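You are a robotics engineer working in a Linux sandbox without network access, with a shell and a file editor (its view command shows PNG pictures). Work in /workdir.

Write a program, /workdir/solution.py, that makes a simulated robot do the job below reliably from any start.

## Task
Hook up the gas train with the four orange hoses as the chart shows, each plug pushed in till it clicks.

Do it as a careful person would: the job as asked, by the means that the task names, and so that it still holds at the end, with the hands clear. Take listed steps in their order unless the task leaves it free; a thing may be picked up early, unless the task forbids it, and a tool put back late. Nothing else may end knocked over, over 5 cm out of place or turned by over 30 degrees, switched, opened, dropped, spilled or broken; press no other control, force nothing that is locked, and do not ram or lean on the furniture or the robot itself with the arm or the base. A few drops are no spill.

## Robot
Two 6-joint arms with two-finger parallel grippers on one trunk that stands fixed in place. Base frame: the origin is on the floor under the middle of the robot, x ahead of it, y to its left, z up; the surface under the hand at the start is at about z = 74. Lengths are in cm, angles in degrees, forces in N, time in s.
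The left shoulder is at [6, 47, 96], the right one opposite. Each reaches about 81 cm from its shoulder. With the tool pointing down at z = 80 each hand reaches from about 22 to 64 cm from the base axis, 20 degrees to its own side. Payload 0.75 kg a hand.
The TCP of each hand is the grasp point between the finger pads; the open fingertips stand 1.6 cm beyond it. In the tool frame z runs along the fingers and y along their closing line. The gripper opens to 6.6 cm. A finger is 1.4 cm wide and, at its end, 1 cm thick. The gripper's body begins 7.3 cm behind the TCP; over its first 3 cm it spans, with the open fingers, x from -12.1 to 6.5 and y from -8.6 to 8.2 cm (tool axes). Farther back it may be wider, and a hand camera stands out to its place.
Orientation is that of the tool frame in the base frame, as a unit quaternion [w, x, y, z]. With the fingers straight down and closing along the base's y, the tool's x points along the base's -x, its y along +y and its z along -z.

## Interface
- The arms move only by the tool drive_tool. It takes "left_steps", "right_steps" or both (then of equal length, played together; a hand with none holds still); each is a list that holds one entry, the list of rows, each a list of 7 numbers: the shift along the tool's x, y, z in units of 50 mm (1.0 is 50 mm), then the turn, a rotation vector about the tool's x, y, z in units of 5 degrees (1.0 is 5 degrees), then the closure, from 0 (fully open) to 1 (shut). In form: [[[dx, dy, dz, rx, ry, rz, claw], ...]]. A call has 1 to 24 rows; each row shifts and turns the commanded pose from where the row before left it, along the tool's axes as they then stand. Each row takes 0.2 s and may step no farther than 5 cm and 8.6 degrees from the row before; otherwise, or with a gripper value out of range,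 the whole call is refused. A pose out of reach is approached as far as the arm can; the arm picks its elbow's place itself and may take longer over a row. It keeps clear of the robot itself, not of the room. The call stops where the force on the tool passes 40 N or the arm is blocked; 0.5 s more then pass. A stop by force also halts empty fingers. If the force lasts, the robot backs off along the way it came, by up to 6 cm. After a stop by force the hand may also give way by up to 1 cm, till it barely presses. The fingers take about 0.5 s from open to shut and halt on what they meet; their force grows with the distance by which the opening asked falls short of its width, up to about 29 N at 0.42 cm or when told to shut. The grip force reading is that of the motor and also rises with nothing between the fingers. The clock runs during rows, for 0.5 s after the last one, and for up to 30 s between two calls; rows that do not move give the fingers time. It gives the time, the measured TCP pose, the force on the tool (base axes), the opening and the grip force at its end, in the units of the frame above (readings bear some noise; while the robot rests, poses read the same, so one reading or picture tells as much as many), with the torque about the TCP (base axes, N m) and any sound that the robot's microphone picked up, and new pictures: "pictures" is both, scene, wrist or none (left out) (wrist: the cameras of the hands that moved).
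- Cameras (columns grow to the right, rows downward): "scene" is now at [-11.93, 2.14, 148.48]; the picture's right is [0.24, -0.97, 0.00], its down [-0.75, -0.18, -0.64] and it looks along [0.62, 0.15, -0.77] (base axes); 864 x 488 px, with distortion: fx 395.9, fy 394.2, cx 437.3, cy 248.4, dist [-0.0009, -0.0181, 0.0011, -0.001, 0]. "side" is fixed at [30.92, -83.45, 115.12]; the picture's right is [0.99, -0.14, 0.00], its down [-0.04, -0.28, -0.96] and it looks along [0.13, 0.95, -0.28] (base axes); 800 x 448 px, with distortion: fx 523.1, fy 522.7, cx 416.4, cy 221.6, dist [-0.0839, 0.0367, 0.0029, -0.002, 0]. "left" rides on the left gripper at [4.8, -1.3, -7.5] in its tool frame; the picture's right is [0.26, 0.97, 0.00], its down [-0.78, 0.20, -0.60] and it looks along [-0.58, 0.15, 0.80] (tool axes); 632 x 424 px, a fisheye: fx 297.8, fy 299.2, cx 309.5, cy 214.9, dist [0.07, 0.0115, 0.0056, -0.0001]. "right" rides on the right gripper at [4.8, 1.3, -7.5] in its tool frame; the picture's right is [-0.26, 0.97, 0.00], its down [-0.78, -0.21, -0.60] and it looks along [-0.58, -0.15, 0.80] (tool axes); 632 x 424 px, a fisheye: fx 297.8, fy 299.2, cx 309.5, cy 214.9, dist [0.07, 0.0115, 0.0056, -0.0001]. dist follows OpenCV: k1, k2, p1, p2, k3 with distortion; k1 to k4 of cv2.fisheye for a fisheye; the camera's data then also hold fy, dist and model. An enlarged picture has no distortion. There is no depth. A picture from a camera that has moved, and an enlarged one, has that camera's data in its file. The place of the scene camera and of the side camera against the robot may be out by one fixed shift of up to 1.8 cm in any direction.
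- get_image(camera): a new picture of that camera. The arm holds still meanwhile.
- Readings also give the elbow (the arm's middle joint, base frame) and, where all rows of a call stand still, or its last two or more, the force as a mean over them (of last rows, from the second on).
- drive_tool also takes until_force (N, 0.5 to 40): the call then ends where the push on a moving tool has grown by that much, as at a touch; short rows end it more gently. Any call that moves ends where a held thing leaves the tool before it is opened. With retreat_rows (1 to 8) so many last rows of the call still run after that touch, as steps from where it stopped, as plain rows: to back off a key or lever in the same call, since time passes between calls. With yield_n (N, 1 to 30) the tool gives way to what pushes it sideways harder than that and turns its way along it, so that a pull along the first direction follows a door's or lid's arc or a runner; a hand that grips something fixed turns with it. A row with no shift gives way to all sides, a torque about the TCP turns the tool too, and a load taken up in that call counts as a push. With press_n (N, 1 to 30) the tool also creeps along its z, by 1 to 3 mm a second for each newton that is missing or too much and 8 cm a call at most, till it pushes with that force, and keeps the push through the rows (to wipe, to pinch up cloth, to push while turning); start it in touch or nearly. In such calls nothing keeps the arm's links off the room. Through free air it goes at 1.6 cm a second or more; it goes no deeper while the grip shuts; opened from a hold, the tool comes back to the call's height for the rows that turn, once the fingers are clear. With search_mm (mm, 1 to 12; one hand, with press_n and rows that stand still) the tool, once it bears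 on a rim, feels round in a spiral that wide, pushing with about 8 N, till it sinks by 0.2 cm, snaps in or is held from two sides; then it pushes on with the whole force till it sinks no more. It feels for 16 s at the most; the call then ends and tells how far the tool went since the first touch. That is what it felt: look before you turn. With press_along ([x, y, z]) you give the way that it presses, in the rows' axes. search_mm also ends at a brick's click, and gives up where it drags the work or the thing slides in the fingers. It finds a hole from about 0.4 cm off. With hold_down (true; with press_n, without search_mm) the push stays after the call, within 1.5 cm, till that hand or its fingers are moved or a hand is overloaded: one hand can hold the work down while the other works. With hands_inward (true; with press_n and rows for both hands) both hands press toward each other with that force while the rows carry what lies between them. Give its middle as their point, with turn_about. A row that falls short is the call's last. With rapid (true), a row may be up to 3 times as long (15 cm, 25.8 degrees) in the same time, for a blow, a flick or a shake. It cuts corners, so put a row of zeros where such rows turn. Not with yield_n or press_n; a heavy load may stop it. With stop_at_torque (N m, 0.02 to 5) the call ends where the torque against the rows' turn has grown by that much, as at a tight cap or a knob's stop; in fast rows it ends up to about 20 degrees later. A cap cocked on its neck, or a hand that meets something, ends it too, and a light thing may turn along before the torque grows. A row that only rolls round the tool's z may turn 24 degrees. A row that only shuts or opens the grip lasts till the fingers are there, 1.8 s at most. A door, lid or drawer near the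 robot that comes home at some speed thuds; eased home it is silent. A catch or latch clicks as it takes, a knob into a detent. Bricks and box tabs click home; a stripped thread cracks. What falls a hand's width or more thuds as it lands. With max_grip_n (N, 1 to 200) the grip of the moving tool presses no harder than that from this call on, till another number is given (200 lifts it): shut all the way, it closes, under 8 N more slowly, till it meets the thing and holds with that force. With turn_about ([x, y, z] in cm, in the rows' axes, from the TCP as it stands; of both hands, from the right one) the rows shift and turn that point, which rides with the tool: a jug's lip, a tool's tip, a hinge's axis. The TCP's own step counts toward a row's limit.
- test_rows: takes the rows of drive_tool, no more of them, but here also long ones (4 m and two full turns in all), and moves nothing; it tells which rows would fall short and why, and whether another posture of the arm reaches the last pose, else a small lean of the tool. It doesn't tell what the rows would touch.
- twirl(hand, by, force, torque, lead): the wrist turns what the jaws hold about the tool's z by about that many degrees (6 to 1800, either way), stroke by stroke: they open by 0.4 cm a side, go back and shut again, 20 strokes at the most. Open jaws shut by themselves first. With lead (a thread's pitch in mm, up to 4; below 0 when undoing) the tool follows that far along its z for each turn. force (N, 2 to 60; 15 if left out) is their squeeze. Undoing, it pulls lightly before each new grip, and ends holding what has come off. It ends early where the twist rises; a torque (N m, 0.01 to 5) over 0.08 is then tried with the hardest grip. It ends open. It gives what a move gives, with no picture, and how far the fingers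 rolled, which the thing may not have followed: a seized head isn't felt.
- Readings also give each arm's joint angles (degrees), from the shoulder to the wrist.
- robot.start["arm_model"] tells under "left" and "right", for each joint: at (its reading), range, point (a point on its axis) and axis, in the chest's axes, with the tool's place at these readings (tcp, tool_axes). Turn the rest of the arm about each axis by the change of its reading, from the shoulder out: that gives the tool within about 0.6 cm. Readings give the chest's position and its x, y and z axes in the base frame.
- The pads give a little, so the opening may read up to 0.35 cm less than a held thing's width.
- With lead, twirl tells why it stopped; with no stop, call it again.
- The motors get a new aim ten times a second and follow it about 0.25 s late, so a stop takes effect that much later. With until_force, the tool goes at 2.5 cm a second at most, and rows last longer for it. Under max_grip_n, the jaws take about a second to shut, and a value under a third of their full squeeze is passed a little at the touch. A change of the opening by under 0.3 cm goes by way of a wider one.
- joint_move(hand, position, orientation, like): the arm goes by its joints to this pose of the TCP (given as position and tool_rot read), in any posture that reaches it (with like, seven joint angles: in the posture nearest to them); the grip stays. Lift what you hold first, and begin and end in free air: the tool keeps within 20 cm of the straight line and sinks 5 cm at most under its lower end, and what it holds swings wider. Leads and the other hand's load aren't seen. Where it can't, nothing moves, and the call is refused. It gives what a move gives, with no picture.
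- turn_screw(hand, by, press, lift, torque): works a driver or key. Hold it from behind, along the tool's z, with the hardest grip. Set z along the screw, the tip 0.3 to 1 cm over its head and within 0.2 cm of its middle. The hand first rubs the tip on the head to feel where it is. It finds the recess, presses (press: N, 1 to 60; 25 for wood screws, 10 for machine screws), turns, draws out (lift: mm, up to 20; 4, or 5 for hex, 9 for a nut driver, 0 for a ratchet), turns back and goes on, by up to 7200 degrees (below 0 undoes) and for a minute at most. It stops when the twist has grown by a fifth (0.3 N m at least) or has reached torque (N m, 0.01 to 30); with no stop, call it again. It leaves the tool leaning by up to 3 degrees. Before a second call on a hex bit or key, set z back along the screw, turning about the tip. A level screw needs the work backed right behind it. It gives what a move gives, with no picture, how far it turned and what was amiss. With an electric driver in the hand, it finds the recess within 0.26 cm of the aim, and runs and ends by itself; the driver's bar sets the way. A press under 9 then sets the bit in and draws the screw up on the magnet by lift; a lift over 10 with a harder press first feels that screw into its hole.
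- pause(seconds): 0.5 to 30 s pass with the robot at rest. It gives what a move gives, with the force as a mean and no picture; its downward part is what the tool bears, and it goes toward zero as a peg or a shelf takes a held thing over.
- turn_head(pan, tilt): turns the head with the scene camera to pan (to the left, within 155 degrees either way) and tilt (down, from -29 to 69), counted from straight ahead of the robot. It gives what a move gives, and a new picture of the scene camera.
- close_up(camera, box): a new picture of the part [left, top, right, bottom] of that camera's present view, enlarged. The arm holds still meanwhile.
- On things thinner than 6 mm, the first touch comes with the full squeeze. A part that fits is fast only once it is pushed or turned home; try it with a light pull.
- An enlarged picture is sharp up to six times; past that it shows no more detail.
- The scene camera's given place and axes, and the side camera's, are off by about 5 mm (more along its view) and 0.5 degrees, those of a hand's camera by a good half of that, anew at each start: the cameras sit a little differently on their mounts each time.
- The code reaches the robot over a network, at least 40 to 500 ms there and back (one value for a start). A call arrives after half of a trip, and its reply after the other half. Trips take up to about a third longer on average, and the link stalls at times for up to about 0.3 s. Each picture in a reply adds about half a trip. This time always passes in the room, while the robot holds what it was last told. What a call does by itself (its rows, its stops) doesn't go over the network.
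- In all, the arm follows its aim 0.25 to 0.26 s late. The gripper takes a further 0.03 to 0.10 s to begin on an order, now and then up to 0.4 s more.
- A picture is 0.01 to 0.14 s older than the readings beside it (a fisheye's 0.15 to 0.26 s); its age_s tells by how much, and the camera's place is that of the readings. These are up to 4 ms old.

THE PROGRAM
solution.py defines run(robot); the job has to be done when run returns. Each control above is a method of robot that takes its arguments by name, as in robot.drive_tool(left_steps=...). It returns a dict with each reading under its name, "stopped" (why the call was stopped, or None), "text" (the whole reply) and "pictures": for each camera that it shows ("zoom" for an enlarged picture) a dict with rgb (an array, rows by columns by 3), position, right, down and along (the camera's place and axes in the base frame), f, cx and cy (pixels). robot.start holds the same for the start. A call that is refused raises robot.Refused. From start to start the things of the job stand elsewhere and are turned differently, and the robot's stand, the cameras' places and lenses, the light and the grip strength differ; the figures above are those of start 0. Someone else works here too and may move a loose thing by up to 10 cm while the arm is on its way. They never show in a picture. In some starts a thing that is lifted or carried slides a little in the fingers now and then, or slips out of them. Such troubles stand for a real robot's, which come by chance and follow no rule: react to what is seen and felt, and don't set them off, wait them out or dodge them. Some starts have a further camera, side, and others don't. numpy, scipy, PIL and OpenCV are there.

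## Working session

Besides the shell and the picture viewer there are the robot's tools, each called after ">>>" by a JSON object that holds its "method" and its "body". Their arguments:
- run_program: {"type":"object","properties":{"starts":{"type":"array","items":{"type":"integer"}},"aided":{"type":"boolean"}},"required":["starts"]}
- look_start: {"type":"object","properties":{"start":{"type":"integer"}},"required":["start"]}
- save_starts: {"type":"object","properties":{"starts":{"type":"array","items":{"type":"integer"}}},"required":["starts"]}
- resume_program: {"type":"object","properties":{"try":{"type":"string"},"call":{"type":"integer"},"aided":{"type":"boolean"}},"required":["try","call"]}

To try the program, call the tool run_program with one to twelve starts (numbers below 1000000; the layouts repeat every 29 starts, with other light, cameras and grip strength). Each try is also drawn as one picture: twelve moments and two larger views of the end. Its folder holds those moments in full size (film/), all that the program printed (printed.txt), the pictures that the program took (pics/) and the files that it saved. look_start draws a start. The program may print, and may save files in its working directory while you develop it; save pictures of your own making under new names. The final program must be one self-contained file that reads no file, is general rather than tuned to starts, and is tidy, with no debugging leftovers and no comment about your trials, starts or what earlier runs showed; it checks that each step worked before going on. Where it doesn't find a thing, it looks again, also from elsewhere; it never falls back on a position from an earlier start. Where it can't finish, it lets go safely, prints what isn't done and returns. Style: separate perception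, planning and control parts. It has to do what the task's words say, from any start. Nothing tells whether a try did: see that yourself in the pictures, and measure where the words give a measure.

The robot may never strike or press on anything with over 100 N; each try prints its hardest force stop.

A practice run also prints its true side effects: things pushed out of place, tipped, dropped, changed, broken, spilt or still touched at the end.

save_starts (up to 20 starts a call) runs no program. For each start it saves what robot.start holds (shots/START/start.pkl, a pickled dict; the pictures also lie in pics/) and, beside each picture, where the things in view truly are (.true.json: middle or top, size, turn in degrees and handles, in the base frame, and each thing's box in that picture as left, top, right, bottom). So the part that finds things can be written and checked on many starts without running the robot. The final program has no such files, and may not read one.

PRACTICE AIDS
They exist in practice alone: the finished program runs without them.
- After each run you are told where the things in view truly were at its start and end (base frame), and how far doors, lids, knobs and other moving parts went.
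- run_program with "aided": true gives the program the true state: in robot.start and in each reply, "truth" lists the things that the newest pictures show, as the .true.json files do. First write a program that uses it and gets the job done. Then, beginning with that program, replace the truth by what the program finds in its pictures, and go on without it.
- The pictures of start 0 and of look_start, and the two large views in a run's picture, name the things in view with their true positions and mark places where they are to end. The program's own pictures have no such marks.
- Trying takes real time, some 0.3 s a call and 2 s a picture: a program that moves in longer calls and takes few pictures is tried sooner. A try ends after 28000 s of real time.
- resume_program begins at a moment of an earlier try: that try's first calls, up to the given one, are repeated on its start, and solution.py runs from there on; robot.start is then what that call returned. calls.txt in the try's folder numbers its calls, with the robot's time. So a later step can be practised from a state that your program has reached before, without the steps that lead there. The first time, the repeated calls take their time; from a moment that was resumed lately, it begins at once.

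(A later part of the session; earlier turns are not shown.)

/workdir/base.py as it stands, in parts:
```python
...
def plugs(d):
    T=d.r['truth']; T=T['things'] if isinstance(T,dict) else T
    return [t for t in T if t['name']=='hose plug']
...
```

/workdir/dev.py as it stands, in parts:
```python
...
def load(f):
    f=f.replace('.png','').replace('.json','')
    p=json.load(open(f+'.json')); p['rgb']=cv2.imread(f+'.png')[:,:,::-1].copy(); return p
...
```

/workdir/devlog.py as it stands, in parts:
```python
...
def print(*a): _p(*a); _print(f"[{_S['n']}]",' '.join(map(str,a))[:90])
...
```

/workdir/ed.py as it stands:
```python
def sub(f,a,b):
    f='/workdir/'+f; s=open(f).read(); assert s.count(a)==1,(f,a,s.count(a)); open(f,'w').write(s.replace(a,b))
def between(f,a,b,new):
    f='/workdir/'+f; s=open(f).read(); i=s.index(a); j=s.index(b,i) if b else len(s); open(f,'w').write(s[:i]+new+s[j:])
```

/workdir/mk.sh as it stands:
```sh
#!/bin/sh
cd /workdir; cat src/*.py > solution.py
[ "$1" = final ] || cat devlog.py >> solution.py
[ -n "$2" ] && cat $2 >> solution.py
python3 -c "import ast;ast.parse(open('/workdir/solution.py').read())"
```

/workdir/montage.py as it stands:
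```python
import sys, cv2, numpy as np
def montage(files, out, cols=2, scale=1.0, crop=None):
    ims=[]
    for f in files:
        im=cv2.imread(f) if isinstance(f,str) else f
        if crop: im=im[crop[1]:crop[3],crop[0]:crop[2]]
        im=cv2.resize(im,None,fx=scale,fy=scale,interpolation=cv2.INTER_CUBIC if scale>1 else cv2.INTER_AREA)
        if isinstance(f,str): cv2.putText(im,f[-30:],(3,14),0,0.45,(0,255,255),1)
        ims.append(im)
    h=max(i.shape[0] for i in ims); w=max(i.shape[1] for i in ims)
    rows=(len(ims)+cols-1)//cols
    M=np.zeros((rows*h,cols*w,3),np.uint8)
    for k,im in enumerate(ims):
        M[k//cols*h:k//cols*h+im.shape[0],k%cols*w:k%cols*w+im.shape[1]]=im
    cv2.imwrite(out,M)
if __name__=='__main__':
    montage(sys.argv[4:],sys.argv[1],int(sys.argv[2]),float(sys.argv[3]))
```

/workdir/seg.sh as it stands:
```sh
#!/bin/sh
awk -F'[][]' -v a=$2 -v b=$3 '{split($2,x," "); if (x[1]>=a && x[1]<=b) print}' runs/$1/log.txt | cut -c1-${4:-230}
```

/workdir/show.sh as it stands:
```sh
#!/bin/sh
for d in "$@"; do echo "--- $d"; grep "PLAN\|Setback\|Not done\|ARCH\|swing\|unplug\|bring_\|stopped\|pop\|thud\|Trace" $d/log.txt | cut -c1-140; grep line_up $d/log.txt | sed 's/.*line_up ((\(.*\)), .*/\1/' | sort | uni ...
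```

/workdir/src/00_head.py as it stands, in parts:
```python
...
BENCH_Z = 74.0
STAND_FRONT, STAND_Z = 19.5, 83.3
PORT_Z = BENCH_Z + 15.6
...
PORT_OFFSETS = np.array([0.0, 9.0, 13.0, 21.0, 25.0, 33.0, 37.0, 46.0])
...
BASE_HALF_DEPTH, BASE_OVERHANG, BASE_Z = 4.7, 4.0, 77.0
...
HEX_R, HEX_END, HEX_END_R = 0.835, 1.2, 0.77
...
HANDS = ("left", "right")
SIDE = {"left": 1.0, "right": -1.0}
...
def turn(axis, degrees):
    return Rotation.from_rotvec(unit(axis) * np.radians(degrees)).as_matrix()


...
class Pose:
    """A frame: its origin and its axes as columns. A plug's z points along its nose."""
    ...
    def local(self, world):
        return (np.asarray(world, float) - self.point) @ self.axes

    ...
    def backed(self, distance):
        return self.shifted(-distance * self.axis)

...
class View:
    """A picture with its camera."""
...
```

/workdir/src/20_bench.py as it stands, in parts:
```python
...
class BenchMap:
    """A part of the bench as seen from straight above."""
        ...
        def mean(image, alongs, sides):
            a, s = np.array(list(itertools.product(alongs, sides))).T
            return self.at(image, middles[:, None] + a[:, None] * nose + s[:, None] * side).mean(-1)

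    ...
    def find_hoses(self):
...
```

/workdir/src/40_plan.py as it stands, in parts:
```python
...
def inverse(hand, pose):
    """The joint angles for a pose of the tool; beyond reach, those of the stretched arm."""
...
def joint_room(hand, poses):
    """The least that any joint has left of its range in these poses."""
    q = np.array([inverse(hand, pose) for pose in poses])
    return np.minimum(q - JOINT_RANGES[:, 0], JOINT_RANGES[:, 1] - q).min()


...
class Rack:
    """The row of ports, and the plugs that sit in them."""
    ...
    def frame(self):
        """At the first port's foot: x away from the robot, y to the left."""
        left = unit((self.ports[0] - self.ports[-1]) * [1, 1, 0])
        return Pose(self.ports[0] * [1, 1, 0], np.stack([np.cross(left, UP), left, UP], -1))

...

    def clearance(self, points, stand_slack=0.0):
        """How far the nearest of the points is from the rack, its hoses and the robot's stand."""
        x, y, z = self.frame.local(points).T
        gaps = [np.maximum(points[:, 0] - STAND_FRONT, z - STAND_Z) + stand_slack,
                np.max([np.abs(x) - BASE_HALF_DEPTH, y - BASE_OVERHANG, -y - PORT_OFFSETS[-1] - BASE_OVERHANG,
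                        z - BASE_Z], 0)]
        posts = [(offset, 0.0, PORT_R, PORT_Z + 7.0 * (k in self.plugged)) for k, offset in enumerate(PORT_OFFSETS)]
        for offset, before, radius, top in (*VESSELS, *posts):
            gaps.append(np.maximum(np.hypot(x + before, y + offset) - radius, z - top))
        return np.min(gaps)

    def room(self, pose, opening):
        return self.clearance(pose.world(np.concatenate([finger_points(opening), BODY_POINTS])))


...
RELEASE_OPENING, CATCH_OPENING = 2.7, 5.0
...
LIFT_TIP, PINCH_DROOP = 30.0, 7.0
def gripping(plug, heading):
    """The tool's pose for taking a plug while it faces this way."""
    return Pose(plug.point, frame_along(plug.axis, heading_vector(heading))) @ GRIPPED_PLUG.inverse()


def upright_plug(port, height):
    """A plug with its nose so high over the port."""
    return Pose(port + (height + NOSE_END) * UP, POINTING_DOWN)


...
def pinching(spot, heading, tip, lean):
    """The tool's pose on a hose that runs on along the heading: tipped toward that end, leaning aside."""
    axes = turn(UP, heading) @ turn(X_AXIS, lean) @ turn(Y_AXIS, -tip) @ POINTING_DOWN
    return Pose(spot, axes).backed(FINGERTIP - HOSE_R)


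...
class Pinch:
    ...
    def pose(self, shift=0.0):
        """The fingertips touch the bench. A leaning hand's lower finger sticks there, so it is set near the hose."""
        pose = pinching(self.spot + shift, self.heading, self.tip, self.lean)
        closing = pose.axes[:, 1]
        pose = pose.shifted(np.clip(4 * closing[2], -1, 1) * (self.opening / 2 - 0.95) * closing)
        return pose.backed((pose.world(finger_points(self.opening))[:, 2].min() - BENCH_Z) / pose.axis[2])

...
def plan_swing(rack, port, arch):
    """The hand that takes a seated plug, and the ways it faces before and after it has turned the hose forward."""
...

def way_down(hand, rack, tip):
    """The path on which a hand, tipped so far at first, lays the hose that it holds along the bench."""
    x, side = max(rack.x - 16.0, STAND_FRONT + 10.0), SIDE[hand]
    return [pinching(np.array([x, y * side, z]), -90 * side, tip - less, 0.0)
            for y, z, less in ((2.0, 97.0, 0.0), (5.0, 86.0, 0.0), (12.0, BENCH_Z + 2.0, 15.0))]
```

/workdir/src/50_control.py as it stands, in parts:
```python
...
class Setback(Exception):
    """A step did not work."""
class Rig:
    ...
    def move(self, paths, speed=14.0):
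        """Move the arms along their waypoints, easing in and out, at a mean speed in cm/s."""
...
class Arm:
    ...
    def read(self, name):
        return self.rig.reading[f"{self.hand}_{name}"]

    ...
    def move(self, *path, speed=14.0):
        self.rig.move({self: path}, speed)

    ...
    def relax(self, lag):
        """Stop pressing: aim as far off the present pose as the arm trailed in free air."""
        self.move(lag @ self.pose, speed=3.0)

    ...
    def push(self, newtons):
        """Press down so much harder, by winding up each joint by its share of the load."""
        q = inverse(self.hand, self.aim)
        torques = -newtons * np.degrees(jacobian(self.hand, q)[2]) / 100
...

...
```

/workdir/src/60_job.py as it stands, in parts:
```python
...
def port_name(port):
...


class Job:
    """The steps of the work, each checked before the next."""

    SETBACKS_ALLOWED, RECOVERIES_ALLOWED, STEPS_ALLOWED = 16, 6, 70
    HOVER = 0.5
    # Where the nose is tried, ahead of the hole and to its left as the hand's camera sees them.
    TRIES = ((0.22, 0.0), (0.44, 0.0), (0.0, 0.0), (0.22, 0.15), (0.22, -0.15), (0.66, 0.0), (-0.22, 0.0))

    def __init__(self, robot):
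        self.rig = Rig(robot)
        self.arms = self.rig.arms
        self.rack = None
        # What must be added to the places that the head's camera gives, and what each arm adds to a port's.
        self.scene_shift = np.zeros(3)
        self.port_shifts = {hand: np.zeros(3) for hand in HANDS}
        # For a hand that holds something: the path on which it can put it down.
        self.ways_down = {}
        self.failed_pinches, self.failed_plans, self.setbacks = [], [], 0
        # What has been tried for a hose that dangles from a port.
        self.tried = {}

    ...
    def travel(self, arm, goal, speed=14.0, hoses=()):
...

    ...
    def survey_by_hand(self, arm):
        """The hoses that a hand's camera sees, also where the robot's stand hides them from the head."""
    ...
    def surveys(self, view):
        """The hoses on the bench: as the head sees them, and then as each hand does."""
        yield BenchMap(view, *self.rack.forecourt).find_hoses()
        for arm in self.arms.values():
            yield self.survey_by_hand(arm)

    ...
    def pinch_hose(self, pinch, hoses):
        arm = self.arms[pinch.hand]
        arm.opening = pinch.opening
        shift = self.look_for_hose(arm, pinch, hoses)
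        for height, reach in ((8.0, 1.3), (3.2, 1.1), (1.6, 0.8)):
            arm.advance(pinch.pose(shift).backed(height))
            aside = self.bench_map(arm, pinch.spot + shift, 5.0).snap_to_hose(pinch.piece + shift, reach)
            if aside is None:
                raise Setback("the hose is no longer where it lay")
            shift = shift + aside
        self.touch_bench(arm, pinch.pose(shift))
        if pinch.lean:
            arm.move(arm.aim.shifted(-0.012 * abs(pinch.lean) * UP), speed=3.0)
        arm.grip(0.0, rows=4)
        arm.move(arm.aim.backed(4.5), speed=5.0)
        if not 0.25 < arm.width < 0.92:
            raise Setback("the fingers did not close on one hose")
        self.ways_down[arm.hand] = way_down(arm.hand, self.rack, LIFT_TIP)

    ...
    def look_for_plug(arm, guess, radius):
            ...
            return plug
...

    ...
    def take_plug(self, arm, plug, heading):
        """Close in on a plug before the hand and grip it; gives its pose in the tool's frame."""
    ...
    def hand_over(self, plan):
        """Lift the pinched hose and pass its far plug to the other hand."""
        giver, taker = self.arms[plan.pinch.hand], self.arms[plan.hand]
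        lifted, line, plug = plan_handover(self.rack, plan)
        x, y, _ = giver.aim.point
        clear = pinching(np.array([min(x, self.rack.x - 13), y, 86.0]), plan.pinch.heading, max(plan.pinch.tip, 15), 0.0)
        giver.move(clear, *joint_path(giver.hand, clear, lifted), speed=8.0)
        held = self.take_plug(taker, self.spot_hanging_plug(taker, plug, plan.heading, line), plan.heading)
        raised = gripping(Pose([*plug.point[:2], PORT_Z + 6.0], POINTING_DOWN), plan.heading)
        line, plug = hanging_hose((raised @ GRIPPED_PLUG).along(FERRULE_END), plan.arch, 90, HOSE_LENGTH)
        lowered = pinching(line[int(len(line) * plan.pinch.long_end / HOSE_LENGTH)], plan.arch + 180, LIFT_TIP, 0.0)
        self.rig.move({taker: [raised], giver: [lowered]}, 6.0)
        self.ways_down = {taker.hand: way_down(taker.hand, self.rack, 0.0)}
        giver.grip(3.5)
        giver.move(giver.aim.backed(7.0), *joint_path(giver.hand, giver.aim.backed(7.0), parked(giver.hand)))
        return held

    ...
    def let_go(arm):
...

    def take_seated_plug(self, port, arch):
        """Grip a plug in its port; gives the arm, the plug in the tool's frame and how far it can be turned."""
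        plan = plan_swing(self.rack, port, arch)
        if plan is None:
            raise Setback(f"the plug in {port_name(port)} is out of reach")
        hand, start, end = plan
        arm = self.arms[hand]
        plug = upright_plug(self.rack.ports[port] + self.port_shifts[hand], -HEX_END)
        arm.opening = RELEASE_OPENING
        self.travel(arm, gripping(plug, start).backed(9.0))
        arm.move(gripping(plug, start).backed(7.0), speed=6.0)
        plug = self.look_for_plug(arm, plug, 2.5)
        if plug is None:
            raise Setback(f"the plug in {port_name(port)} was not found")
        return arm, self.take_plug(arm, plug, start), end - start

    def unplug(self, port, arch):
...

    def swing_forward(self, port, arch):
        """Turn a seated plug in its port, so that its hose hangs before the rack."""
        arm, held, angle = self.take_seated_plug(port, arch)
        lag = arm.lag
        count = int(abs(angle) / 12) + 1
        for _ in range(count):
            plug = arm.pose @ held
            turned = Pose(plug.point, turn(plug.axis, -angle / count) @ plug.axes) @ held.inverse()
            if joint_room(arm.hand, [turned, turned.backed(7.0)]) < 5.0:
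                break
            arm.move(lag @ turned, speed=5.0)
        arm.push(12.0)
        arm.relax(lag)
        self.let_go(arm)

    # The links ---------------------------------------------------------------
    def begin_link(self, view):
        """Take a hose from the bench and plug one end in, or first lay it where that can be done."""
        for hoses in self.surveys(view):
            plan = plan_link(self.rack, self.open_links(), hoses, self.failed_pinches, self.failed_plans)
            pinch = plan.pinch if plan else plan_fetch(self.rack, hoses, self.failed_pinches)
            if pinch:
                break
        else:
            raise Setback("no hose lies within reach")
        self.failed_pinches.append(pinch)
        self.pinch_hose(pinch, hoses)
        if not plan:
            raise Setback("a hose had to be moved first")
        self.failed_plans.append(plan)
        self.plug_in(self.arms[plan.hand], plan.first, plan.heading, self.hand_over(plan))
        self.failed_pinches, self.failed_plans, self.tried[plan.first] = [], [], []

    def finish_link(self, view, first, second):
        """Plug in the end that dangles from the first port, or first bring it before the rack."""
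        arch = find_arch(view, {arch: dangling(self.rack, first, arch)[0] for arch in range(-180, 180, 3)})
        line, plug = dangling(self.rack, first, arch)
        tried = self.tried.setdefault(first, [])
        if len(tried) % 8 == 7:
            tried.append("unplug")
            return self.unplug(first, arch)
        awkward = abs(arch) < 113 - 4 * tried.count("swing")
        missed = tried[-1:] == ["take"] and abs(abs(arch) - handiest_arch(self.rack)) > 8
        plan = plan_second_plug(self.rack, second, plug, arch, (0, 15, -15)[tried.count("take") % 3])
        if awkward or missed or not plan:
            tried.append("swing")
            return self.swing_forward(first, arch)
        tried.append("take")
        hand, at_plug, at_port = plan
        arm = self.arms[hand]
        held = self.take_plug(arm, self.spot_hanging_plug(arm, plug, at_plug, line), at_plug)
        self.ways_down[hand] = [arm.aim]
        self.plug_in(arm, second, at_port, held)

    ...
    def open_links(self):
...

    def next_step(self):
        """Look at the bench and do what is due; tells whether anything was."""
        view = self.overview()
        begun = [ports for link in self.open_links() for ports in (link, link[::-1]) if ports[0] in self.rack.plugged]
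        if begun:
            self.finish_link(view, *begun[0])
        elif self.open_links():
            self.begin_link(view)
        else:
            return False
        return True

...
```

```bash
cd /workdir && rm -f v/a.png && python3 - <<'E'
from dev import *
ims=[]
for s in (7,15,16,27):
    p=load(f'shots/{s}/pics/000_scene.png'); v=View(p); im=v.rgb[:,:,::-1].copy()
    K=np.array([[p['f'],0,p['cx']],[0,p.get('fy',p['f']),p['cy']],[0,0,1]])
    def pr(P): return cv2.projectPoints(v.pose.local(P),np.zeros(3),np.zeros(3),K,np.array(p['dist']))[0][:,0]
    for x in (20,25,30):
        for y in np.arange(-40,70,10):
            q=pr(np.array([[x,y,74.]]))[0]; cv2.circle(im,tuple(int(a) for a in q),1,(0,0,255),-1)
    ims.append(cv2.resize(im[150:420,100:764],None,fx=1.1,fy=1.1))
cv2.imwrite('v/a.png',np.vstack([np.hstack(ims[:2]),np.hstack(ims[2:])]))
E
```

```text
(no output)
```

View /workdir/v/a.png

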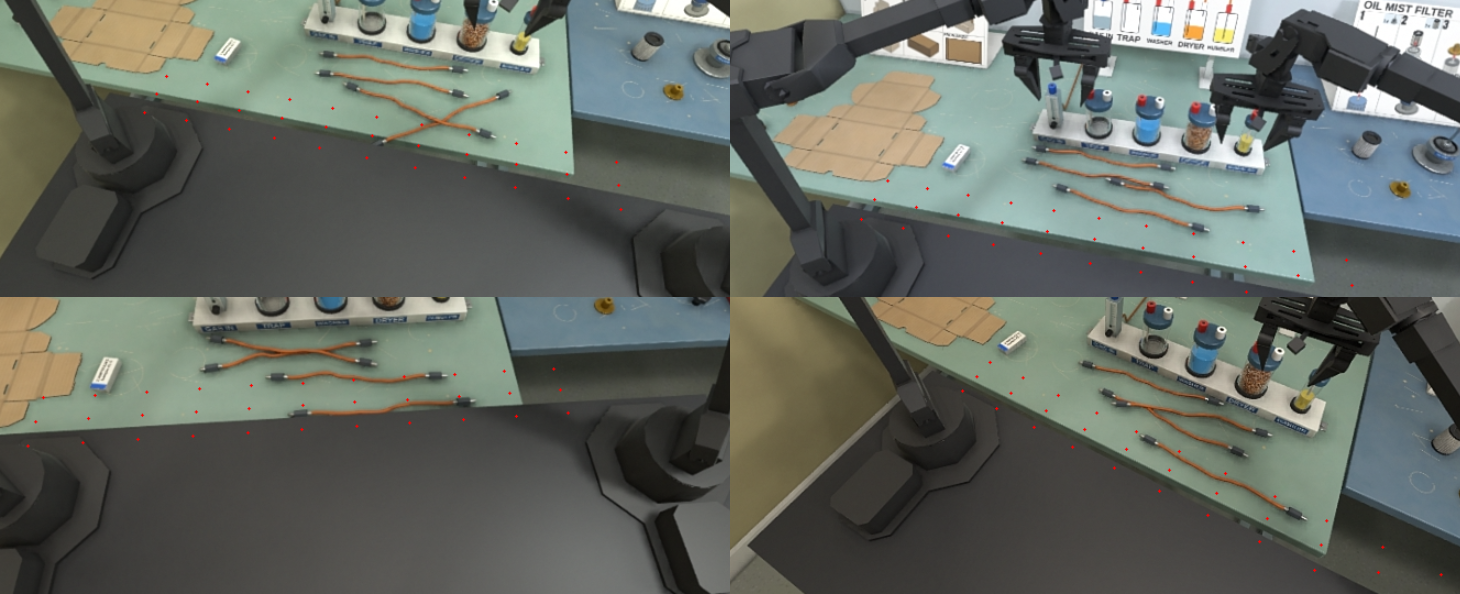

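```bash
cd /workdir && for d in runs/02[5-9]* runs/03*; do grep -H "Setback" $d/log.txt 2>/dev/null | grep -v "no hose lies" | sed 's/runs\///; s/\/log.txt//' | cut -c1-125; done; grep -c push_home runs/02[5-9]*/log.txt runs/03*/log.txt | sed 's/runs\///; s/\/log.txt//' | tr '\n' ' '
```

```text
025_start0:[173   341s] Setback: stopped in row 5 (left hand): the force on the tool passed its limit at 59 N (the readings a
025_start2:[140   306s] Setback: the fingers did not close on the plug
025_start2:[178   385s] Setback: the hanging plug was not found
025_start2:[217   465s] Setback: the hanging plug was not found
025_start2:[254   541s] Setback: the hanging plug was not found
025_start2:[291   613s] Setback: the hanging plug was not found
025_start2:[309   651s] Setback: the hose is no longer where it lay
025_start2:[321   674s] Setback: the hose is no longer where it lay
025_start3:[241   497s] Setback: the plug went out of sight
025_start3:[244   510s] Setback: stopped in row 23 (right hand): the force on the tool passed its limit at 52 N (the readings
025_start3:[289   612s] Setback: the plug went out of sight
025_start3:[338   727s] Setback: the fingers did not close on the plug
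025_start3:[377   806s] Setback: the hanging plug was not found
025_start3:[415   877s] Setback: the hanging plug was not found
025_start3:[454   944s] Setback: the hanging plug was not found
025_start4:[197   397s] Setback: the plug could not be lined up with the white port of the dryer
025_start4:[505   973s] Setback: stopped in row 12 (left hand): the force on the tool passed its limit at 61 N (the readings 
025_start5:[ 17    34s] Setback: the fingers did not close on one hose
025_start5:[ 36    71s] Setback: the fingers did not close on one hose
025_start5:[253   497s] Setback: the fingers did not close on the plug
025_start5:[328   655s] Setback: the plug in the red port of the dryer was not found
025_start5:[336   670s] Setback: the plug in the red port of the dryer was not found
025_start5:[344   686s] Setback: the plug in the red port of the dryer was not found
025_start5:[352   702s] Setback: the plug in the red port of the dryer was not found
025_start6:[236   501s] Setback: the hose is no longer where it lay
025_start9:[249   552s] Setback: the fingers did not close on the plug
025_start9:[287   636s] Setback: the hanging plug was not found
025_start9:[328   739s] Setback: the plug went out of sight
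025_start9:[369   841s] Setback: the plug went out of sight
025_start9:[407   935s] Setback: the hanging plug was not found
025_start9:[442  1028s] Setback: the hand met something
025_start9:[480  1116s] Setback: the plug went out of sight
028_start12:[190   369s] Setback: the plug could not be lined up with the red port of the washer
028_start12:[195   381s] Setback: a pose was out of reach
028_start12:[197   383s] Setback: a pose was out of reach
028_start12:[199   385s] Setback: a pose was out of reach
028_start12:[201   387s] Setback: a pose was out of reach
028_start12:[203   389s] Setback: a pose was out of reach
028_start12:[205   391s] Setback: a pose was out of reach
028_start12:[207   393s] Setback: a pose was out of reach
028_start12:[209   395s] Setback: a pose was out of reach
028_start12:[211   397s] Setback: a pose was out of reach
028_start12:[213   399s] Setback: a pose was out of reach
028_start12:[215   401s] Setback: a pose was out of reach
028_start12:[217   403s] Setback: a pose was out of reach
028_start12:[219   405s] Setback: a pose was out of reach
028_start12:[221   407s] Setback: a pose was out of reach
028_start12:[223   409s] Setback: a pose was out of reach
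028_start12:[225   411s] Setback: a pose was out of reach
028_start12:[227   413s] Setback: a pose was out of reach
028_start12:[229   415s] Setback: a pose was out of reach
028_start12:[231   417s] Setback: a pose was out of reach
028_start12:[233   419s] Setback: a pose was out of reach
028_start12:[235   421s] Setback: a pose was out of reach
028_start12:[237   423s] Setback: a pose was out of reach
028_start12:[239   425s] Setback: a pose was out of reach
028_start12:[241   427s] Setback: a pose was out of reach
028_start12:[243   429s] Setback: a pose was out of reach
028_start12:[245   431s] Setback: a pose was out of reach
028_start12:[247   433s] Setback: a pose was out of reach
028_start12:[249   435s] Setback: a pose was out of reach
028_start12:[251   437s] Setback: a pose was out of reach
028_start12:[253   439s] Setback: a pose was out of reach
028_start12:[255   441s] Setback: a pose was out of reach
028_start12:[257   443s] Setback: a pose was out of reach
028_start12:[259   445s] Setback: a pose was out of reach
028_start12:[261   447s] Setback: a pose was out of reach
028_start12:[263   448s] Setback: a pose was out of reach
028_start12:[265   450s] Setback: a pose was out of reach
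028_start12:[267   452s] Setback: a pose was out of reach
028_start12:[269   454s] Setback: a pose was out of reach
028_start12:[271   456s] Setback: a pose was out of reach
028_start12:[273   458s] Setback: a pose was out of reach
028_start12:[275   460s] Setback: a pose was out of reach
028_start12:[277   462s] Setback: a pose was out of reach
028_start12:[279   464s] Setback: a pose was out of reach
028_start12:[281   466s] Setback: a pose was out of reach
028_start12:[283   468s] Setback: a pose was out of reach
028_start12:[285   470s] Setback: a pose was out of reach
028_start2:[311   633s] Setback: stopped in row 3 (left hand): the force on the tool passed its limit at 46 N (the readings a
028_start2:[330   668s] Setback: stopped in row 3 (left hand): the force on the tool passed its limit at 45 N (the readings a
028_start2:[349   706s] Setback: stopped in row 4 (left hand): the force on the tool passed its limit at 49 N (the readings a
028_start2:[364   737s] Setback: a pose was out of reach
028_start2:[383   773s] Setback: stopped in row 3 (left hand): the force on the tool passed its limit at 41 N (the readings a
028_start2:[401   808s] Setback: stopped in row 3 (left hand): the force on the tool passed its limit at 41 N (the readings a
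028_start2:[420   844s] Setback: stopped in row 4 (left hand): the force on the tool passed its limit at 46 N (the readings a
028_start2:[443   886s] Setback: stopped in row 3 (left hand): the force on the tool passed its limit at 49 N (the readings a
028_start2:[462   922s] Setback: stopped in row 3 (left hand): the force on the tool passed its limit at 43 N (the readings a
028_start2:[481   959s] Setback: stopped in row 4 (left hand): the force on the tool passed its limit at 47 N (the readings a
028_start2:[501   996s] Setback: stopped in row 3 (left hand): the force on the tool passed its limit at 49 N (the readings a
028_start2:[518  1029s] Setback: a pose was out of reach
028_start2:[533  1059s] Setback: the hand met something
028_start3:[346   701s] Setback: stopped in row 4 (right hand): the held thing left the tool; the commanded pose is now the m
028_start3:[369   740s] Setback: the fingers did not close on one hose
028_start3:[392   780s] Setback: the fingers did not close on one hose
028_start9:[324   691s] Setback: the fingers did not close on one hose
028_start9:[347   733s] Setback: the fingers did not close on one hose
028_start9:[370   774s] Setback: the fingers did not close on one hose
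028_start9:[394   818s] Setback: the fingers did not close on one hose
028_start9:[418   861s] Setback: the fingers did not close on one hose
028_start9:[442   904s] Setback: the fingers did not close on one hose
028_start9:[466   946s] Setback: the fingers did not close on one hose
028_start9:[488   986s] Setback: the fingers did not close on one hose
031_start10:[ 77   148s] Setback: stopped in row 4 (left hand): the force on the tool passed its limit at 40 N (the readings 
031_start10:[164   308s] Setback: stopped in row 3 (right hand): the held thing left the tool; the commanded pose is now the 
031_start10:[235   451s] Setback: the hanging plug was not found
031_start10:[402   777s] Setback: a hose had to be moved first
031_start10:[429   840s] Setback: a hose had to be moved first
031_start10:[454   890s] Setback: a hose had to be moved first
031_start10:[479   938s] Setback: a hose had to be moved first
031_start10:[503   985s] Setback: a hose had to be moved first
031_start10:[527  1033s] Setback: a hose had to be moved first
031_start10:[551  1079s] Setback: a hose had to be moved first
031_start10:[576  1128s] Setback: a hose had to be moved first
031_start10:[601  1177s] Setback: a hose had to be moved first
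031_start10:[626  1225s] Setback: a hose had to be moved first
031_start10:[651  1275s] Setback: a hose had to be moved first
031_start10:[675  1321s] Setback: a hose had to be moved first
031_start10:[700  1368s] Setback: a hose had to be moved first
031_start10:[725  1416s] Setback: a hose had to be moved first
031_start12:[293   556s] Setback: a pose was out of reach
031_start12:[295   558s] Setback: a pose was out of reach
031_start12:[307   585s] Setback: a pose was out of reach
031_start12:[309   587s] Setback: a pose was out of reach
031_start12:[321   613s] Setback: a pose was out of reach
031_start12:[323   615s] Setback: a pose was out of reach
031_start12:[335   641s] Setback: a pose was out of reach
031_start12:[337   644s] Setback: a pose was out of reach
031_start12:[349   669s] Setback: a pose was out of reach
031_start12:[351   671s] Setback: a pose was out of reach
031_start12:[417   797s] Setback: a hose had to be moved first
032_start13:[183   406s] Setback: a hose had to be taken off again
032_start14:[110   224s] Setback: stopped in row 1 (right hand): the force on the tool passed its limit at 40 N (the readings
032_start14:[190   400s] Setback: a hose had to be taken off again
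032_start14:[192   403s] Setback: stopped in row 4 (left hand): the force on the tool passed its limit at 40 N (the readings 
032_start14:[194   406s] Setback: stopped in row 7 (left hand): the force on the tool passed its limit at 40 N (the readings 
032_start15:[ 85   181s] Setback: a hose had to be taken off again
032_start15:[328   684s] Setback: the fingers did not close on one hose
032_start15:[342   712s] Setback: the hand met something
032_start15:[356   740s] Setback: the hand met something
032_start16:[164   358s] Setback: a hose had to be taken off again
032_start16:[283   616s] Setback: the fingers did not close on one hose
025_start0:9 025_start2:3 025_start3:6 025_start4:15 025_start5:6 025_start6:12 025_start8:10 025_start9:5 026_start0:0 027_start10:0 027_start11:0 027_start12:0 027_start13:0 027_start14:0 027_start2:0 027_start3:0 027_start9:0 028_start12:3 028_start2:7 028_start3:10 028_start9:10 029_start9:0 031_start10:8 031_start11:8 031_start12:8 031_start2:9 032_start13:12 032_start14:12 032_start15:7 032_start16:7 
```

```bash
cd /workdir && ./seg.sh 032_start14 100 112 220; echo; ./seg.sh 032_start14 186 201 220; echo;  ./seg.sh 032_start15 312 358 200
```

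```text
[100   214s]     r [ 35.73 -29.7   83.71] F[2 0 2] w2.79 q[ 30  12 120   0  47 -70] 
[101   214s] snap_to_hose [ 0.37  0.07 -0.  ]
[102   216s]     r [ 35.95 -29.55  78.8 ] F[1 0 2] w2.79 q[ 30  20 121   0  38 -70] 
[103   216s] snap_to_hose [ 0.17  0.03 -0.  ]
[104   218s]     r [ 35.92 -29.94  77.1 ] F[-2 -1  2] w2.79 q[ 30  23 121   0  36 -70] 
[105   218s] snap_to_hose [ 0.04  0.01 -0.  ]
[105   218s] == touch_bench []
[106   219s]     r [ 35.98 -29.95  76.21] F[-5 -2  2] w2.79 q[ 30  24 121   0  36 -71] 
[107   220s]     r [ 36.2  -29.87  75.75] F[-5 -1  2] w2.79 q[ 30  25 120   0  35 -71] 
[108   222s]     r [ 36.35 -29.8   75.62] F[-7 -4 12] w2.82 q[ 30  26 120   0  35 -71] 
[109   223s]     r [ 36.34 -29.8   75.62] F[-6 -2  5] w2.81 q[ 30  26 120   0  35 -71] 
[110   224s]     r [ 36.28 -29.85  75.59] F[0 2 2] w0.5 q[ 30  26 120   0  35 -70] ['stopped in row 1 (right hand): the force on the tool passed its limit at 40 N (the readings are from after the stop); the commanded pos
[110   224s] Setback: stopped in row 1 (right hand): the force on the tool passed its limit at 40 N (the readings are from after the stop); the commanded pose is now the measured one
[110   224s] == recover [1]
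[111   225s]     r [ 36.35 -29.8   75.64] F[0 0 0] w2.71 q[ 30  26 120   0  35 -70] 
[112   226s]     r [ 35.82 -30.14  81.96] F[ 0 -1 -3] w2.71 q[ 30  16 119   0  47 -70] 

[186   385s] PlugFinder find [51.6   6.59 90.89] [ 0.11 -0.09 -0.99] s0.51 d[ 0.29  0.02 -0.14] true [52.4, 7.0, 90.8] yaw 108.0 tilt 3
[187   391s]     l [51.14  6.67 91.52] F[-4  4  2] w2.66 q[ 50  31  95 -97  26 114] 
[188   391s] PlugFinder find [51.7   6.5  90.82] [ 0.07 -0.12 -0.99] s0.55 d[ 0.09 -0.09 -0.06] true [52.4, 7.0, 90.8] yaw 108.0 tilt 3
[189   396s]     l [51.43  6.89 91.57] F[-6  5  2] w1.37 q[ 50  31  95 -96  26 114] 
[190   400s]     l [51.16  6.95 91.84] F[ 17 -15 -20] w1.36 q[ 50  30  93 -82  25  98] 
[190   400s] Setback: a hose had to be taken off again
[190   400s] == recover [1]
[191   401s]     l [51.14  6.91 91.97] F[ 19 -18 -24] w1.36 q[ 50  30  92 -76  26  91] 
[192   403s]     l [51.13  6.92 92.02] F[ 4 -2 -2] w1.36 q[ 50  30  92 -76  26  91] ['stopped in row 4 (left hand): the force on the tool passed its limit at 40 N (the readings are from after the stop); the commanded pos
[192   403s] Setback: stopped in row 4 (left hand): the force on the tool passed its limit at 40 N (the readings are from after the stop); the commanded pose is now the measured one
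[192   403s] == recover [2]
[193   404s]     l [51.12  6.9  92.11] F[ 12 -10 -11] w1.36 q[ 50  30  91 -70  26  85] 
[194   406s]     l [50.52  7.13 92.24] F[-1  2  0] w1.37 q[ 50  29  92 -70  27  86] ['stopped in row 7 (left hand): the force on the tool passed its limit at 40 N (the readings are from after the stop); the commanded pos
[194   406s] Setback: stopped in row 7 (left hand): the force on the tool passed its limit at 40 N (the readings are from after the stop); the commanded pose is now the measured one
[194   406s] == recover [3]
[195   408s]     l [50.55  7.13 92.27] F[-2  4  0] w2.65 q[ 50  29  92 -70  27  86] 
[196   410s]     l [ 45.41   8.85 101.85] F[ 4 -5 -1] w2.65 q[ 54  14  96 -55  36  70] 
[197   414s]     l [ 28.24  42.95 103.96] F[ 3 -1  2] w2.65 q[ 10 -26 119   0  86  10] 
[198   415s]     l [ 27.98  43.1  103.86] F[0 1 2] w2.65 q[ 10 -26 119   0  87  10] 
[200   416s] OPEN [3, 4, 5, 6, 7]
[200   416s] == finish_link [1, 3]
[200   416s] ARCH -159
[200   416s] == spot_hanging_plug [10]
[201   423s]     r [28.3   0.23 88.34] F[ 0 -8  2] w6.6 q[ 80  32  90 -55  58 100] 

[312   657s] OPEN [0, 1, 2, 3]
[312   657s] == begin_link []
[312   657s] find_hoses [([[46.4, -2.9], [46.4, 27.7]], 0.23), ([[49.2, 23.0]], 1.0), ([[49.5, 17.7]], 1.0)]
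[312   657s] PLAN (0, 2) right heading 35 arch 132.0 pinch [45.34  8.48 74.37] long 17.5 hd 88 tip 0 lean -20 open 2.8 cpu 1.5
[312   657s] == pinch_hose []
[313   666s]     l [40.61 -2.5  90.34] F[-5 10 -1] w2.77 q[ 60  51  41 -17  79 150] 
[314   667s]     l [41.09 -2.98 88.38] F[-2  2  1] w2.77 q[ 60  53  41 -17  77 150] 
[315   667s] shift_from (array([-0.39,  0.05,  0.  ]), [array([46.  , -2.86])])
[316   671s]     l [42.11  8.73 83.7 ] F[-2  2  2] w2.77 q[ 52  35  85 -20  49 152] 
[317   671s] snap_to_hose [ 0.28 -0.02 -0.  ]
[318   673s]     l [43.76  8.83 78.76] F[-4  5  2] w2.77 q[ 51  41  83 -22  44 153] 
[319   673s] snap_to_hose [-0.04  0.    0.  ]
[320   675s]     l [44.5   8.49 77.55] F[-5  6  2] w2.77 q[ 50  44  81 -21  44 152] 
[321   675s] snap_to_hose [-0.06  0.    0.  ]
[321   675s] == touch_bench []
[322   676s]     l [44.77  8.56 76.74] F[-5  5  2] w2.77 q[ 50  45  81 -22  43 152] 
[323   677s]     l [44.79  8.59 76.33] F[-5  6  4] w2.75 q[ 50  46  81 -22  42 152] 
[324   678s]     l [44.89  8.56 76.32] F[-12  11  11] w2.86 q[ 50  46  80 -22  43 152] 
[325   679s]     l [45.08  8.5  76.36] F[-4  5  2] w2.74 q[ 50  46  80 -22  43 152] 
[326   680s]     l [45.11  8.5  76.34] F[-7  7  7] w2.78 q[ 50  46  79 -22  43 152] 
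[327   682s]     l [45.14  8.43 76.17] F[-4  3  3] w0.0 q[ 50  46  79 -22  43 152] 
[328   684s]     l [43.97  8.85 79.22] F[ 5 -5 -3] w0.0 q[ 51  41  82 -21  46 152] 
[328   684s] Setback: the fingers did not close on one hose
[328   684s] == recover [1]
[329   685s]     l [43.88  8.84 79.25] F[ 6 -6 -3] w2.71 q[ 51  41  82 -21  46 152] 
[330   686s]     l [41.72  8.81 85.89] F[ 5 -6 -3] w2.71 q[ 53  32  84 -20  53 152] 
[331   692s]     l [ 28.15  42.96 103.7 ] F[ 3 -1  2] w2.71 q[ 11 -25 119   0  87  10] 
[332   692s]     l [ 28.1   42.99 103.69] F[ 4 -2  2] w2.71 q[ 10 -25 119   0  87  10] 
[334   694s] OPEN [0, 1, 2, 3]
[334   694s] == begin_link []
[334   694s] find_hoses [([[46.6, -2.8], [46.5, 27.7]], 0.2), ([[49.6, -0.1]], 0.8), ([[49.2, 17.4]], 0.16), ([[49.6, 22.9]], 1.0), ([[49.7, 12.0]], 1.0)]
[334   694s] PLAN (0, 2) right heading 35 arch 132.0 pinch [47.34 19.96 74.37] long 21.5 hd -78 tip 0 lean 13 open 1.9 cpu 3.7
[334   694s] == pinch_hose []
[335   704s]     l [42.29 27.65 91.18] F[-4  2  1] w1.89 q[ 32  11 106 -11  56 -40] 
[336   706s]     l [42.97 27.24 89.21] F[ 0 -1  2] w1.89 q[ 32  14 107 -12  52 -40] 
[337   706s] shift_from (array([-1.07,  0.59,  0.  ]), [array([45.4 , 28.28])])
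[338   709s]     l [43.77 20.57 83.07] F[-4  4  2] w1.89 q[ 39  27  98 -14  48 -31] 
[339   709s] snap_to_hose [ 0.39  0.06 -0.  ]
[340   710s]     l [45.59 20.32 78.87] F[-3  2  2] w1.89 q[ 38  34  96 -14  42 -31] 
[341   710s] snap_to_hose [-0.02 -0.    0.  ]
[342   712s]     l [45.85 20.42 78.14] F[-13   7  15] w1.77 q[ 38  35  96 -16  42 -29] 
[342   712s] Setback: the hand met something
[342   712s] == recover [1]
[343   714s]     l [45.6  20.29 78.14] F[-1  0  0] w2.68 q[ 38  35  96 -15  42 -29] 
[344   716s]     l [44.74 20.28 83.21] F[ 5 -4 -2] w2.68 q[ 39  28  96 -14  48 -30] 
[345   720s]     l [ 28.18  42.96 103.65] F[4 0 2] w2.68 q[ 10 -25 119   0  87  10] 
[346   721s]     l [ 28.08  42.99 103.65] F[3 0 1] w2.68 q[ 10 -25 119   0  87  10] 
[348   722s] OPEN [0, 1, 2, 3]
[348   722s] == begin_link []
[348   722s] find_hoses [([[46.6, -2.9], [46.5, 27.7]], 0.18), ([[49.6, 17.6]], 0.15), ([[49.6, 22.9]], 1.0), ([[49.6, -0.1]], 1.0)]
[348   722s] PLAN (0, 2) right heading 35 arch 132.0 pinch [47.37 19.91 74.37] long 21.5 hd -79 tip 0 lean 8 open 1.9 cpu 2.6
[348   722s] == pinch_hose []
[349   732s]     l [43.61 27.93 91.24] F[-4  2  0] w1.86 q[ 29  14 100  -6  61 -46] 
[350   733s]     l [44.27 27.52 89.29] F[ 1 -1  2] w1.86 q[ 29  17 101  -6  57 -46] 
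[351   733s] shift_from (array([-1.15,  0.69,  0.  ]), [array([45.32, 28.36])])
[352   736s]     l [44.52 20.8  83.18] F[-3  4  1] w1.86 q[ 37  29  94  -7  53 -38] 
[353   736s] snap_to_hose [ 0.43  0.06 -0.  ]
[354   738s]     l [45.84 20.13 79.04] F[-6  2  3] w1.86 q[ 36  35  92  -8  47 -38] 
[355   738s] snap_to_hose [-0.02 -0.    0.  ]
[356   740s]     l [46.01 19.89 78.29] F[-13   4  17] w1.84 q[ 37  36  92  -8  46 -38] 
[356   740s] Setback: the hand met something
[356   740s] == recover [1]
[357   742s]     l [45.82 19.76 78.32] F[-2  0  0] w2.72 q[ 37  36  92  -8  46 -38] 
[358   744s]     l [45.34 21.08 82.88] F[ 0  0 -4] w2.72 q[ 36  30  92  -7  54 -38] 
```

```bash
cd /workdir && cp -r src old/src5 && cat ed.py && python3 - <<'E'
from ed import *
J='src/60_job.py'; P='src/40_plan.py'
# way down relative to the rack
between(P,'def way_down(','\x00END','') if False else None
s=open(P).read(); i=s.index('def way_down(')
s=s[:i]+'''def way_down(hand, rack, tip, inward):
    """The path on which a hand lays its hose along the middle of the bench. It is tipped so far at
    first, and the hose leaves it so many degrees from straight ahead."""
    x, middle, side = max(rack.x - 16.0, STAND_FRONT + 10.0), rack.ports[:, 1].mean(), SIDE[hand]
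    return [pinching(np.array([x, middle + y * side, z]), -inward * side, tip - less, 0.0)
            for y, z, less in ((3.0, 97.0, 0.0), (6.0, 86.0, 0.0), (13.0, BENCH_Z + 2.0, 15.0))]


'''
open(P,'w').write(s)
sub(P,'''    def clearance(self, points, stand_slack=0.0):''','''    def is_behind(self, hose):
        """Whether the hose lies before the rack's base, whose dark labels look much like plugs."""
        return all(self.frame.local(plug.point)[0] < -BASE_HALF_DEPTH - 0.2 for plug in hose.plugs)

    def clearance(self, points, stand_slack=0.0):''')
sub(J,"way_down(arm.hand, self.rack, LIFT_TIP)","way_down(arm.hand, self.rack, LIFT_TIP, 88.0)")
sub(J,"way_down(taker.hand, self.rack, 0.0)","way_down(taker.hand, self.rack, 0.0, 62.0)")
sub(J,'''        yield BenchMap(view, *self.rack.forecourt).find_hoses()
        for arm in self.arms.values():
            yield self.survey_by_hand(arm)''','''        yield [hose for hose in BenchMap(view, *self.rack.forecourt).find_hoses() if self.rack.is_behind(hose)]
        for arm in self.arms.values():
            yield self.survey_by_hand(arm)''')
s=open(J).read()
a=s.index('    def take_seated_plug('); b=s.index('    # The links ---')
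s=s[:a]+'''    def swing_forward(self, port, arch):
        """Turn a seated plug in its port, so that its hose hangs before the rack."""
        plan = plan_swing(self.rack, port, arch)
        if plan is None:
            raise Setback(f"the plug in {port_name(port)} is out of reach")
        hand, start, end = plan
        arm = self.arms[hand]
        plug = upright_plug(self.rack.ports[port] + self.port_shifts[hand], -HEX_END)
        arm.opening = RELEASE_OPENING
        self.travel(arm, gripping(plug, start).backed(9.0))
        arm.move(gripping(plug, start).backed(7.0), speed=6.0)
        plug = self.look_for_plug(arm, plug, 2.5)
        if plug is None:
            raise Setback(f"the plug in {port_name(port)} was not found")
        held = self.take_plug(arm, plug, start)
        lag, count = arm.lag, int(abs(end - start) / 12) + 1
        for _ in range(count):
            plug = arm.pose @ held
            turned = Pose(plug.point, turn(plug.axis, (start - end) / count) @ plug.axes) @ held.inverse()
            if joint_room(arm.hand, [turned, turned.backed(7.0)]) < 5.0:
                break
            arm.move(lag @ turned, speed=5.0)
        arm.push(15.0)
        arm.relax(lag)
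        self.let_go(arm)

'''+s[b:]
open(J,'w').write(s)
sub(J,'''        if len(tried) % 8 == 7:
            tried.append("unplug")
            return self.unplug(first, arch)
''','')
sub(J,'''        else:
            raise Setback("no hose lies within reach")''','''        else:
            self.vain_searches += 1
            raise Setback("no hose lies within reach")''')
sub(J,"        elif self.open_links():\n","        elif self.open_links() and self.vain_searches < self.VAIN_SEARCHES_ALLOWED:\n")
sub(J,"    SETBACKS_ALLOWED, RECOVERIES_ALLOWED, STEPS_ALLOWED = 16, 6, 70\n","    SETBACKS_ALLOWED, RECOVERIES_ALLOWED, VAIN_SEARCHES_ALLOWED, STEPS_ALLOWED = 18, 6, 3, 70\n")
sub(J,"        self.failed_pinches, self.failed_plans, self.setbacks = [], [], 0\n","        self.failed_pinches, self.failed_plans, self.setbacks, self.vain_searches = [], [], 0, 0\n")
E
cat > x_laydown.py <<'E'

_ph=Job.push_home; _cnt=[0]
def _forced(self,arm,height):
    _cnt[0]+=1
    if _cnt[0]==1: raise Setback('forced')
    return _ph(self,arm,height)
Job.push_home=_forced
E
./mk.sh dev x_laydown.py && python3 - <<'E'
from dev import *
for x in (42.5,47.5,52.5):
  for ym in (-8,0,13):
    r=Rack(np.array([[x,ym+23-o,PORT_Z] for o in PORT_OFFSETS]))
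    print(x,ym,[ (h,t,round(joint_room(h,way_down(h,r,t,i))),round(min(r.room(p,2) for p in way_down(h,r,t,i)),1)) for h in HANDS for t,i in ((30,88),(0,62))])
E
```

```text
def sub(f,a,b):
    f='/workdir/'+f; s=open(f).read(); assert s.count(a)==1,(f,a,s.count(a)); open(f,'w').write(s.replace(a,b))
def between(f,a,b,new):
    f='/workdir/'+f; s=open(f).read(); i=s.index(a); j=s.index(b,i) if b else len(s); open(f,'w').write(s[:i]+new+s[j:])
42.5 -8 [('left', 30, 24, np.float64(2.1)), ('left', 0, -5, np.float64(0.5)), ('right', 30, 13, np.float64(2.1)), ('right', 0, 40, np.float64(0.5))]
42.5 0 [('left', 30, 17, np.float64(2.1)), ('left', 0, 31, np.float64(0.5)), ('right', 30, 17, np.float64(2.1)), ('right', 0, 31, np.float64(0.5))]
42.5 13 [('left', 30, 12, np.float64(2.1)), ('left', 0, 42, np.float64(0.5)), ('right', 30, 29, np.float64(2.1)), ('right', 0, -5, np.float64(0.5))]
47.5 -8 [('left', 30, 25, np.float64(4.0)), ('left', 0, -5, np.float64(3.5)), ('right', 30, 15, np.float64(4.0)), ('right', 0, 38, np.float64(3.5))]
47.5 0 [('left', 30, 19, np.float64(4.0)), ('left', 0, 29, np.float64(3.5)), ('right', 30, 19, np.float64(4.0)), ('right', 0, 29, np.float64(3.5))]
47.5 13 [('left', 30, 14, np.float64(4.0)), ('left', 0, 42, np.float64(3.5)), ('right', 30, 28, np.float64(4.0)), ('right', 0, -5, np.float64(3.5))]
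52.5 -8 [('left', 30, 30, np.float64(5.1)), ('left', 0, -5, np.float64(3.5)), ('right', 30, 20, np.float64(5.1)), ('right', 0, 33, np.float64(3.5))]
52.5 0 [('left', 30, 24, np.float64(5.1)), ('left', 0, 24, np.float64(3.5)), ('right', 30, 24, np.float64(5.1)), ('right', 0, 24, np.float64(3.5))]
52.5 13 [('left', 30, 20, np.float64(5.1)), ('left', 0, 38, np.float64(3.5)), ('right', 30, 23, np.float64(5.1)), ('right', 0, -8, np.float64(3.5))]
```

```bash
cd /workdir && python3 - <<'E'
from ed import *
P='src/40_plan.py'
sub(P,'''    x, middle, side = max(rack.x - 16.0, STAND_FRONT + 10.0), rack.ports[:, 1].mean(), SIDE[hand]
    return [pinching(np.array([x, middle + y * side, z]), -inward * side, tip - less, 0.0)
            for y, z, less in ((3.0, 97.0, 0.0), (6.0, 86.0, 0.0), (13.0, BENCH_Z + 2.0, 15.0))]''','''    x, side = max(rack.x - 16.0, STAND_FRONT + 10.0), SIDE[hand]
    middle = max(side * rack.ports[:, 1].mean(), 0.0)
    return [pinching(np.array([x, (middle + y) * side, z]), -inward * side, tip - less, 0.0)
            for y, z, less in ((2.0, 96.0, 0.0), (5.0, 86.0, 0.0), (12.0, BENCH_Z + 2.0, 15.0))]''')
E
./mk.sh dev x_laydown.py && python3 - <<'E'
from dev import *
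for x in (42.5,47.5,52.5):
  for ym in (-8,13):
    r=Rack(np.array([[x,ym+23-o,PORT_Z] for o in PORT_OFFSETS]))
    print(x,ym,[ (h,t,round(joint_room(h,way_down(h,r,t,i))),round(float(min(r.room(p,2) for p in way_down(h,r,t,i))),1)) for h in HANDS for t,i in ((30,88),(0,62))])
E
```

```text
42.5 -8 [('left', 30, 18, 2.0), ('left', 0, 30, 2.0), ('right', 30, 13, 2.0), ('right', 0, 39, 0.6)]
42.5 13 [('left', 30, 12, 2.0), ('left', 0, 43, 0.6), ('right', 30, 18, 2.1), ('right', 0, 30, 0.5)]
47.5 -8 [('left', 30, 20, 4.0), ('left', 0, 28, 3.7), ('right', 30, 15, 4.0), ('right', 0, 37, 3.5)]
47.5 13 [('left', 30, 14, 4.0), ('left', 0, 41, 3.5), ('right', 30, 20, 4.0), ('right', 0, 28, 3.5)]
52.5 -8 [('left', 30, 25, 4.1), ('left', 0, 23, 3.7), ('right', 30, 21, 4.9), ('right', 0, 32, 3.5)]
52.5 13 [('left', 30, 20, 4.9), ('left', 0, 37, 3.5), ('right', 30, 25, 6.4), ('right', 0, 23, 3.5)]
```

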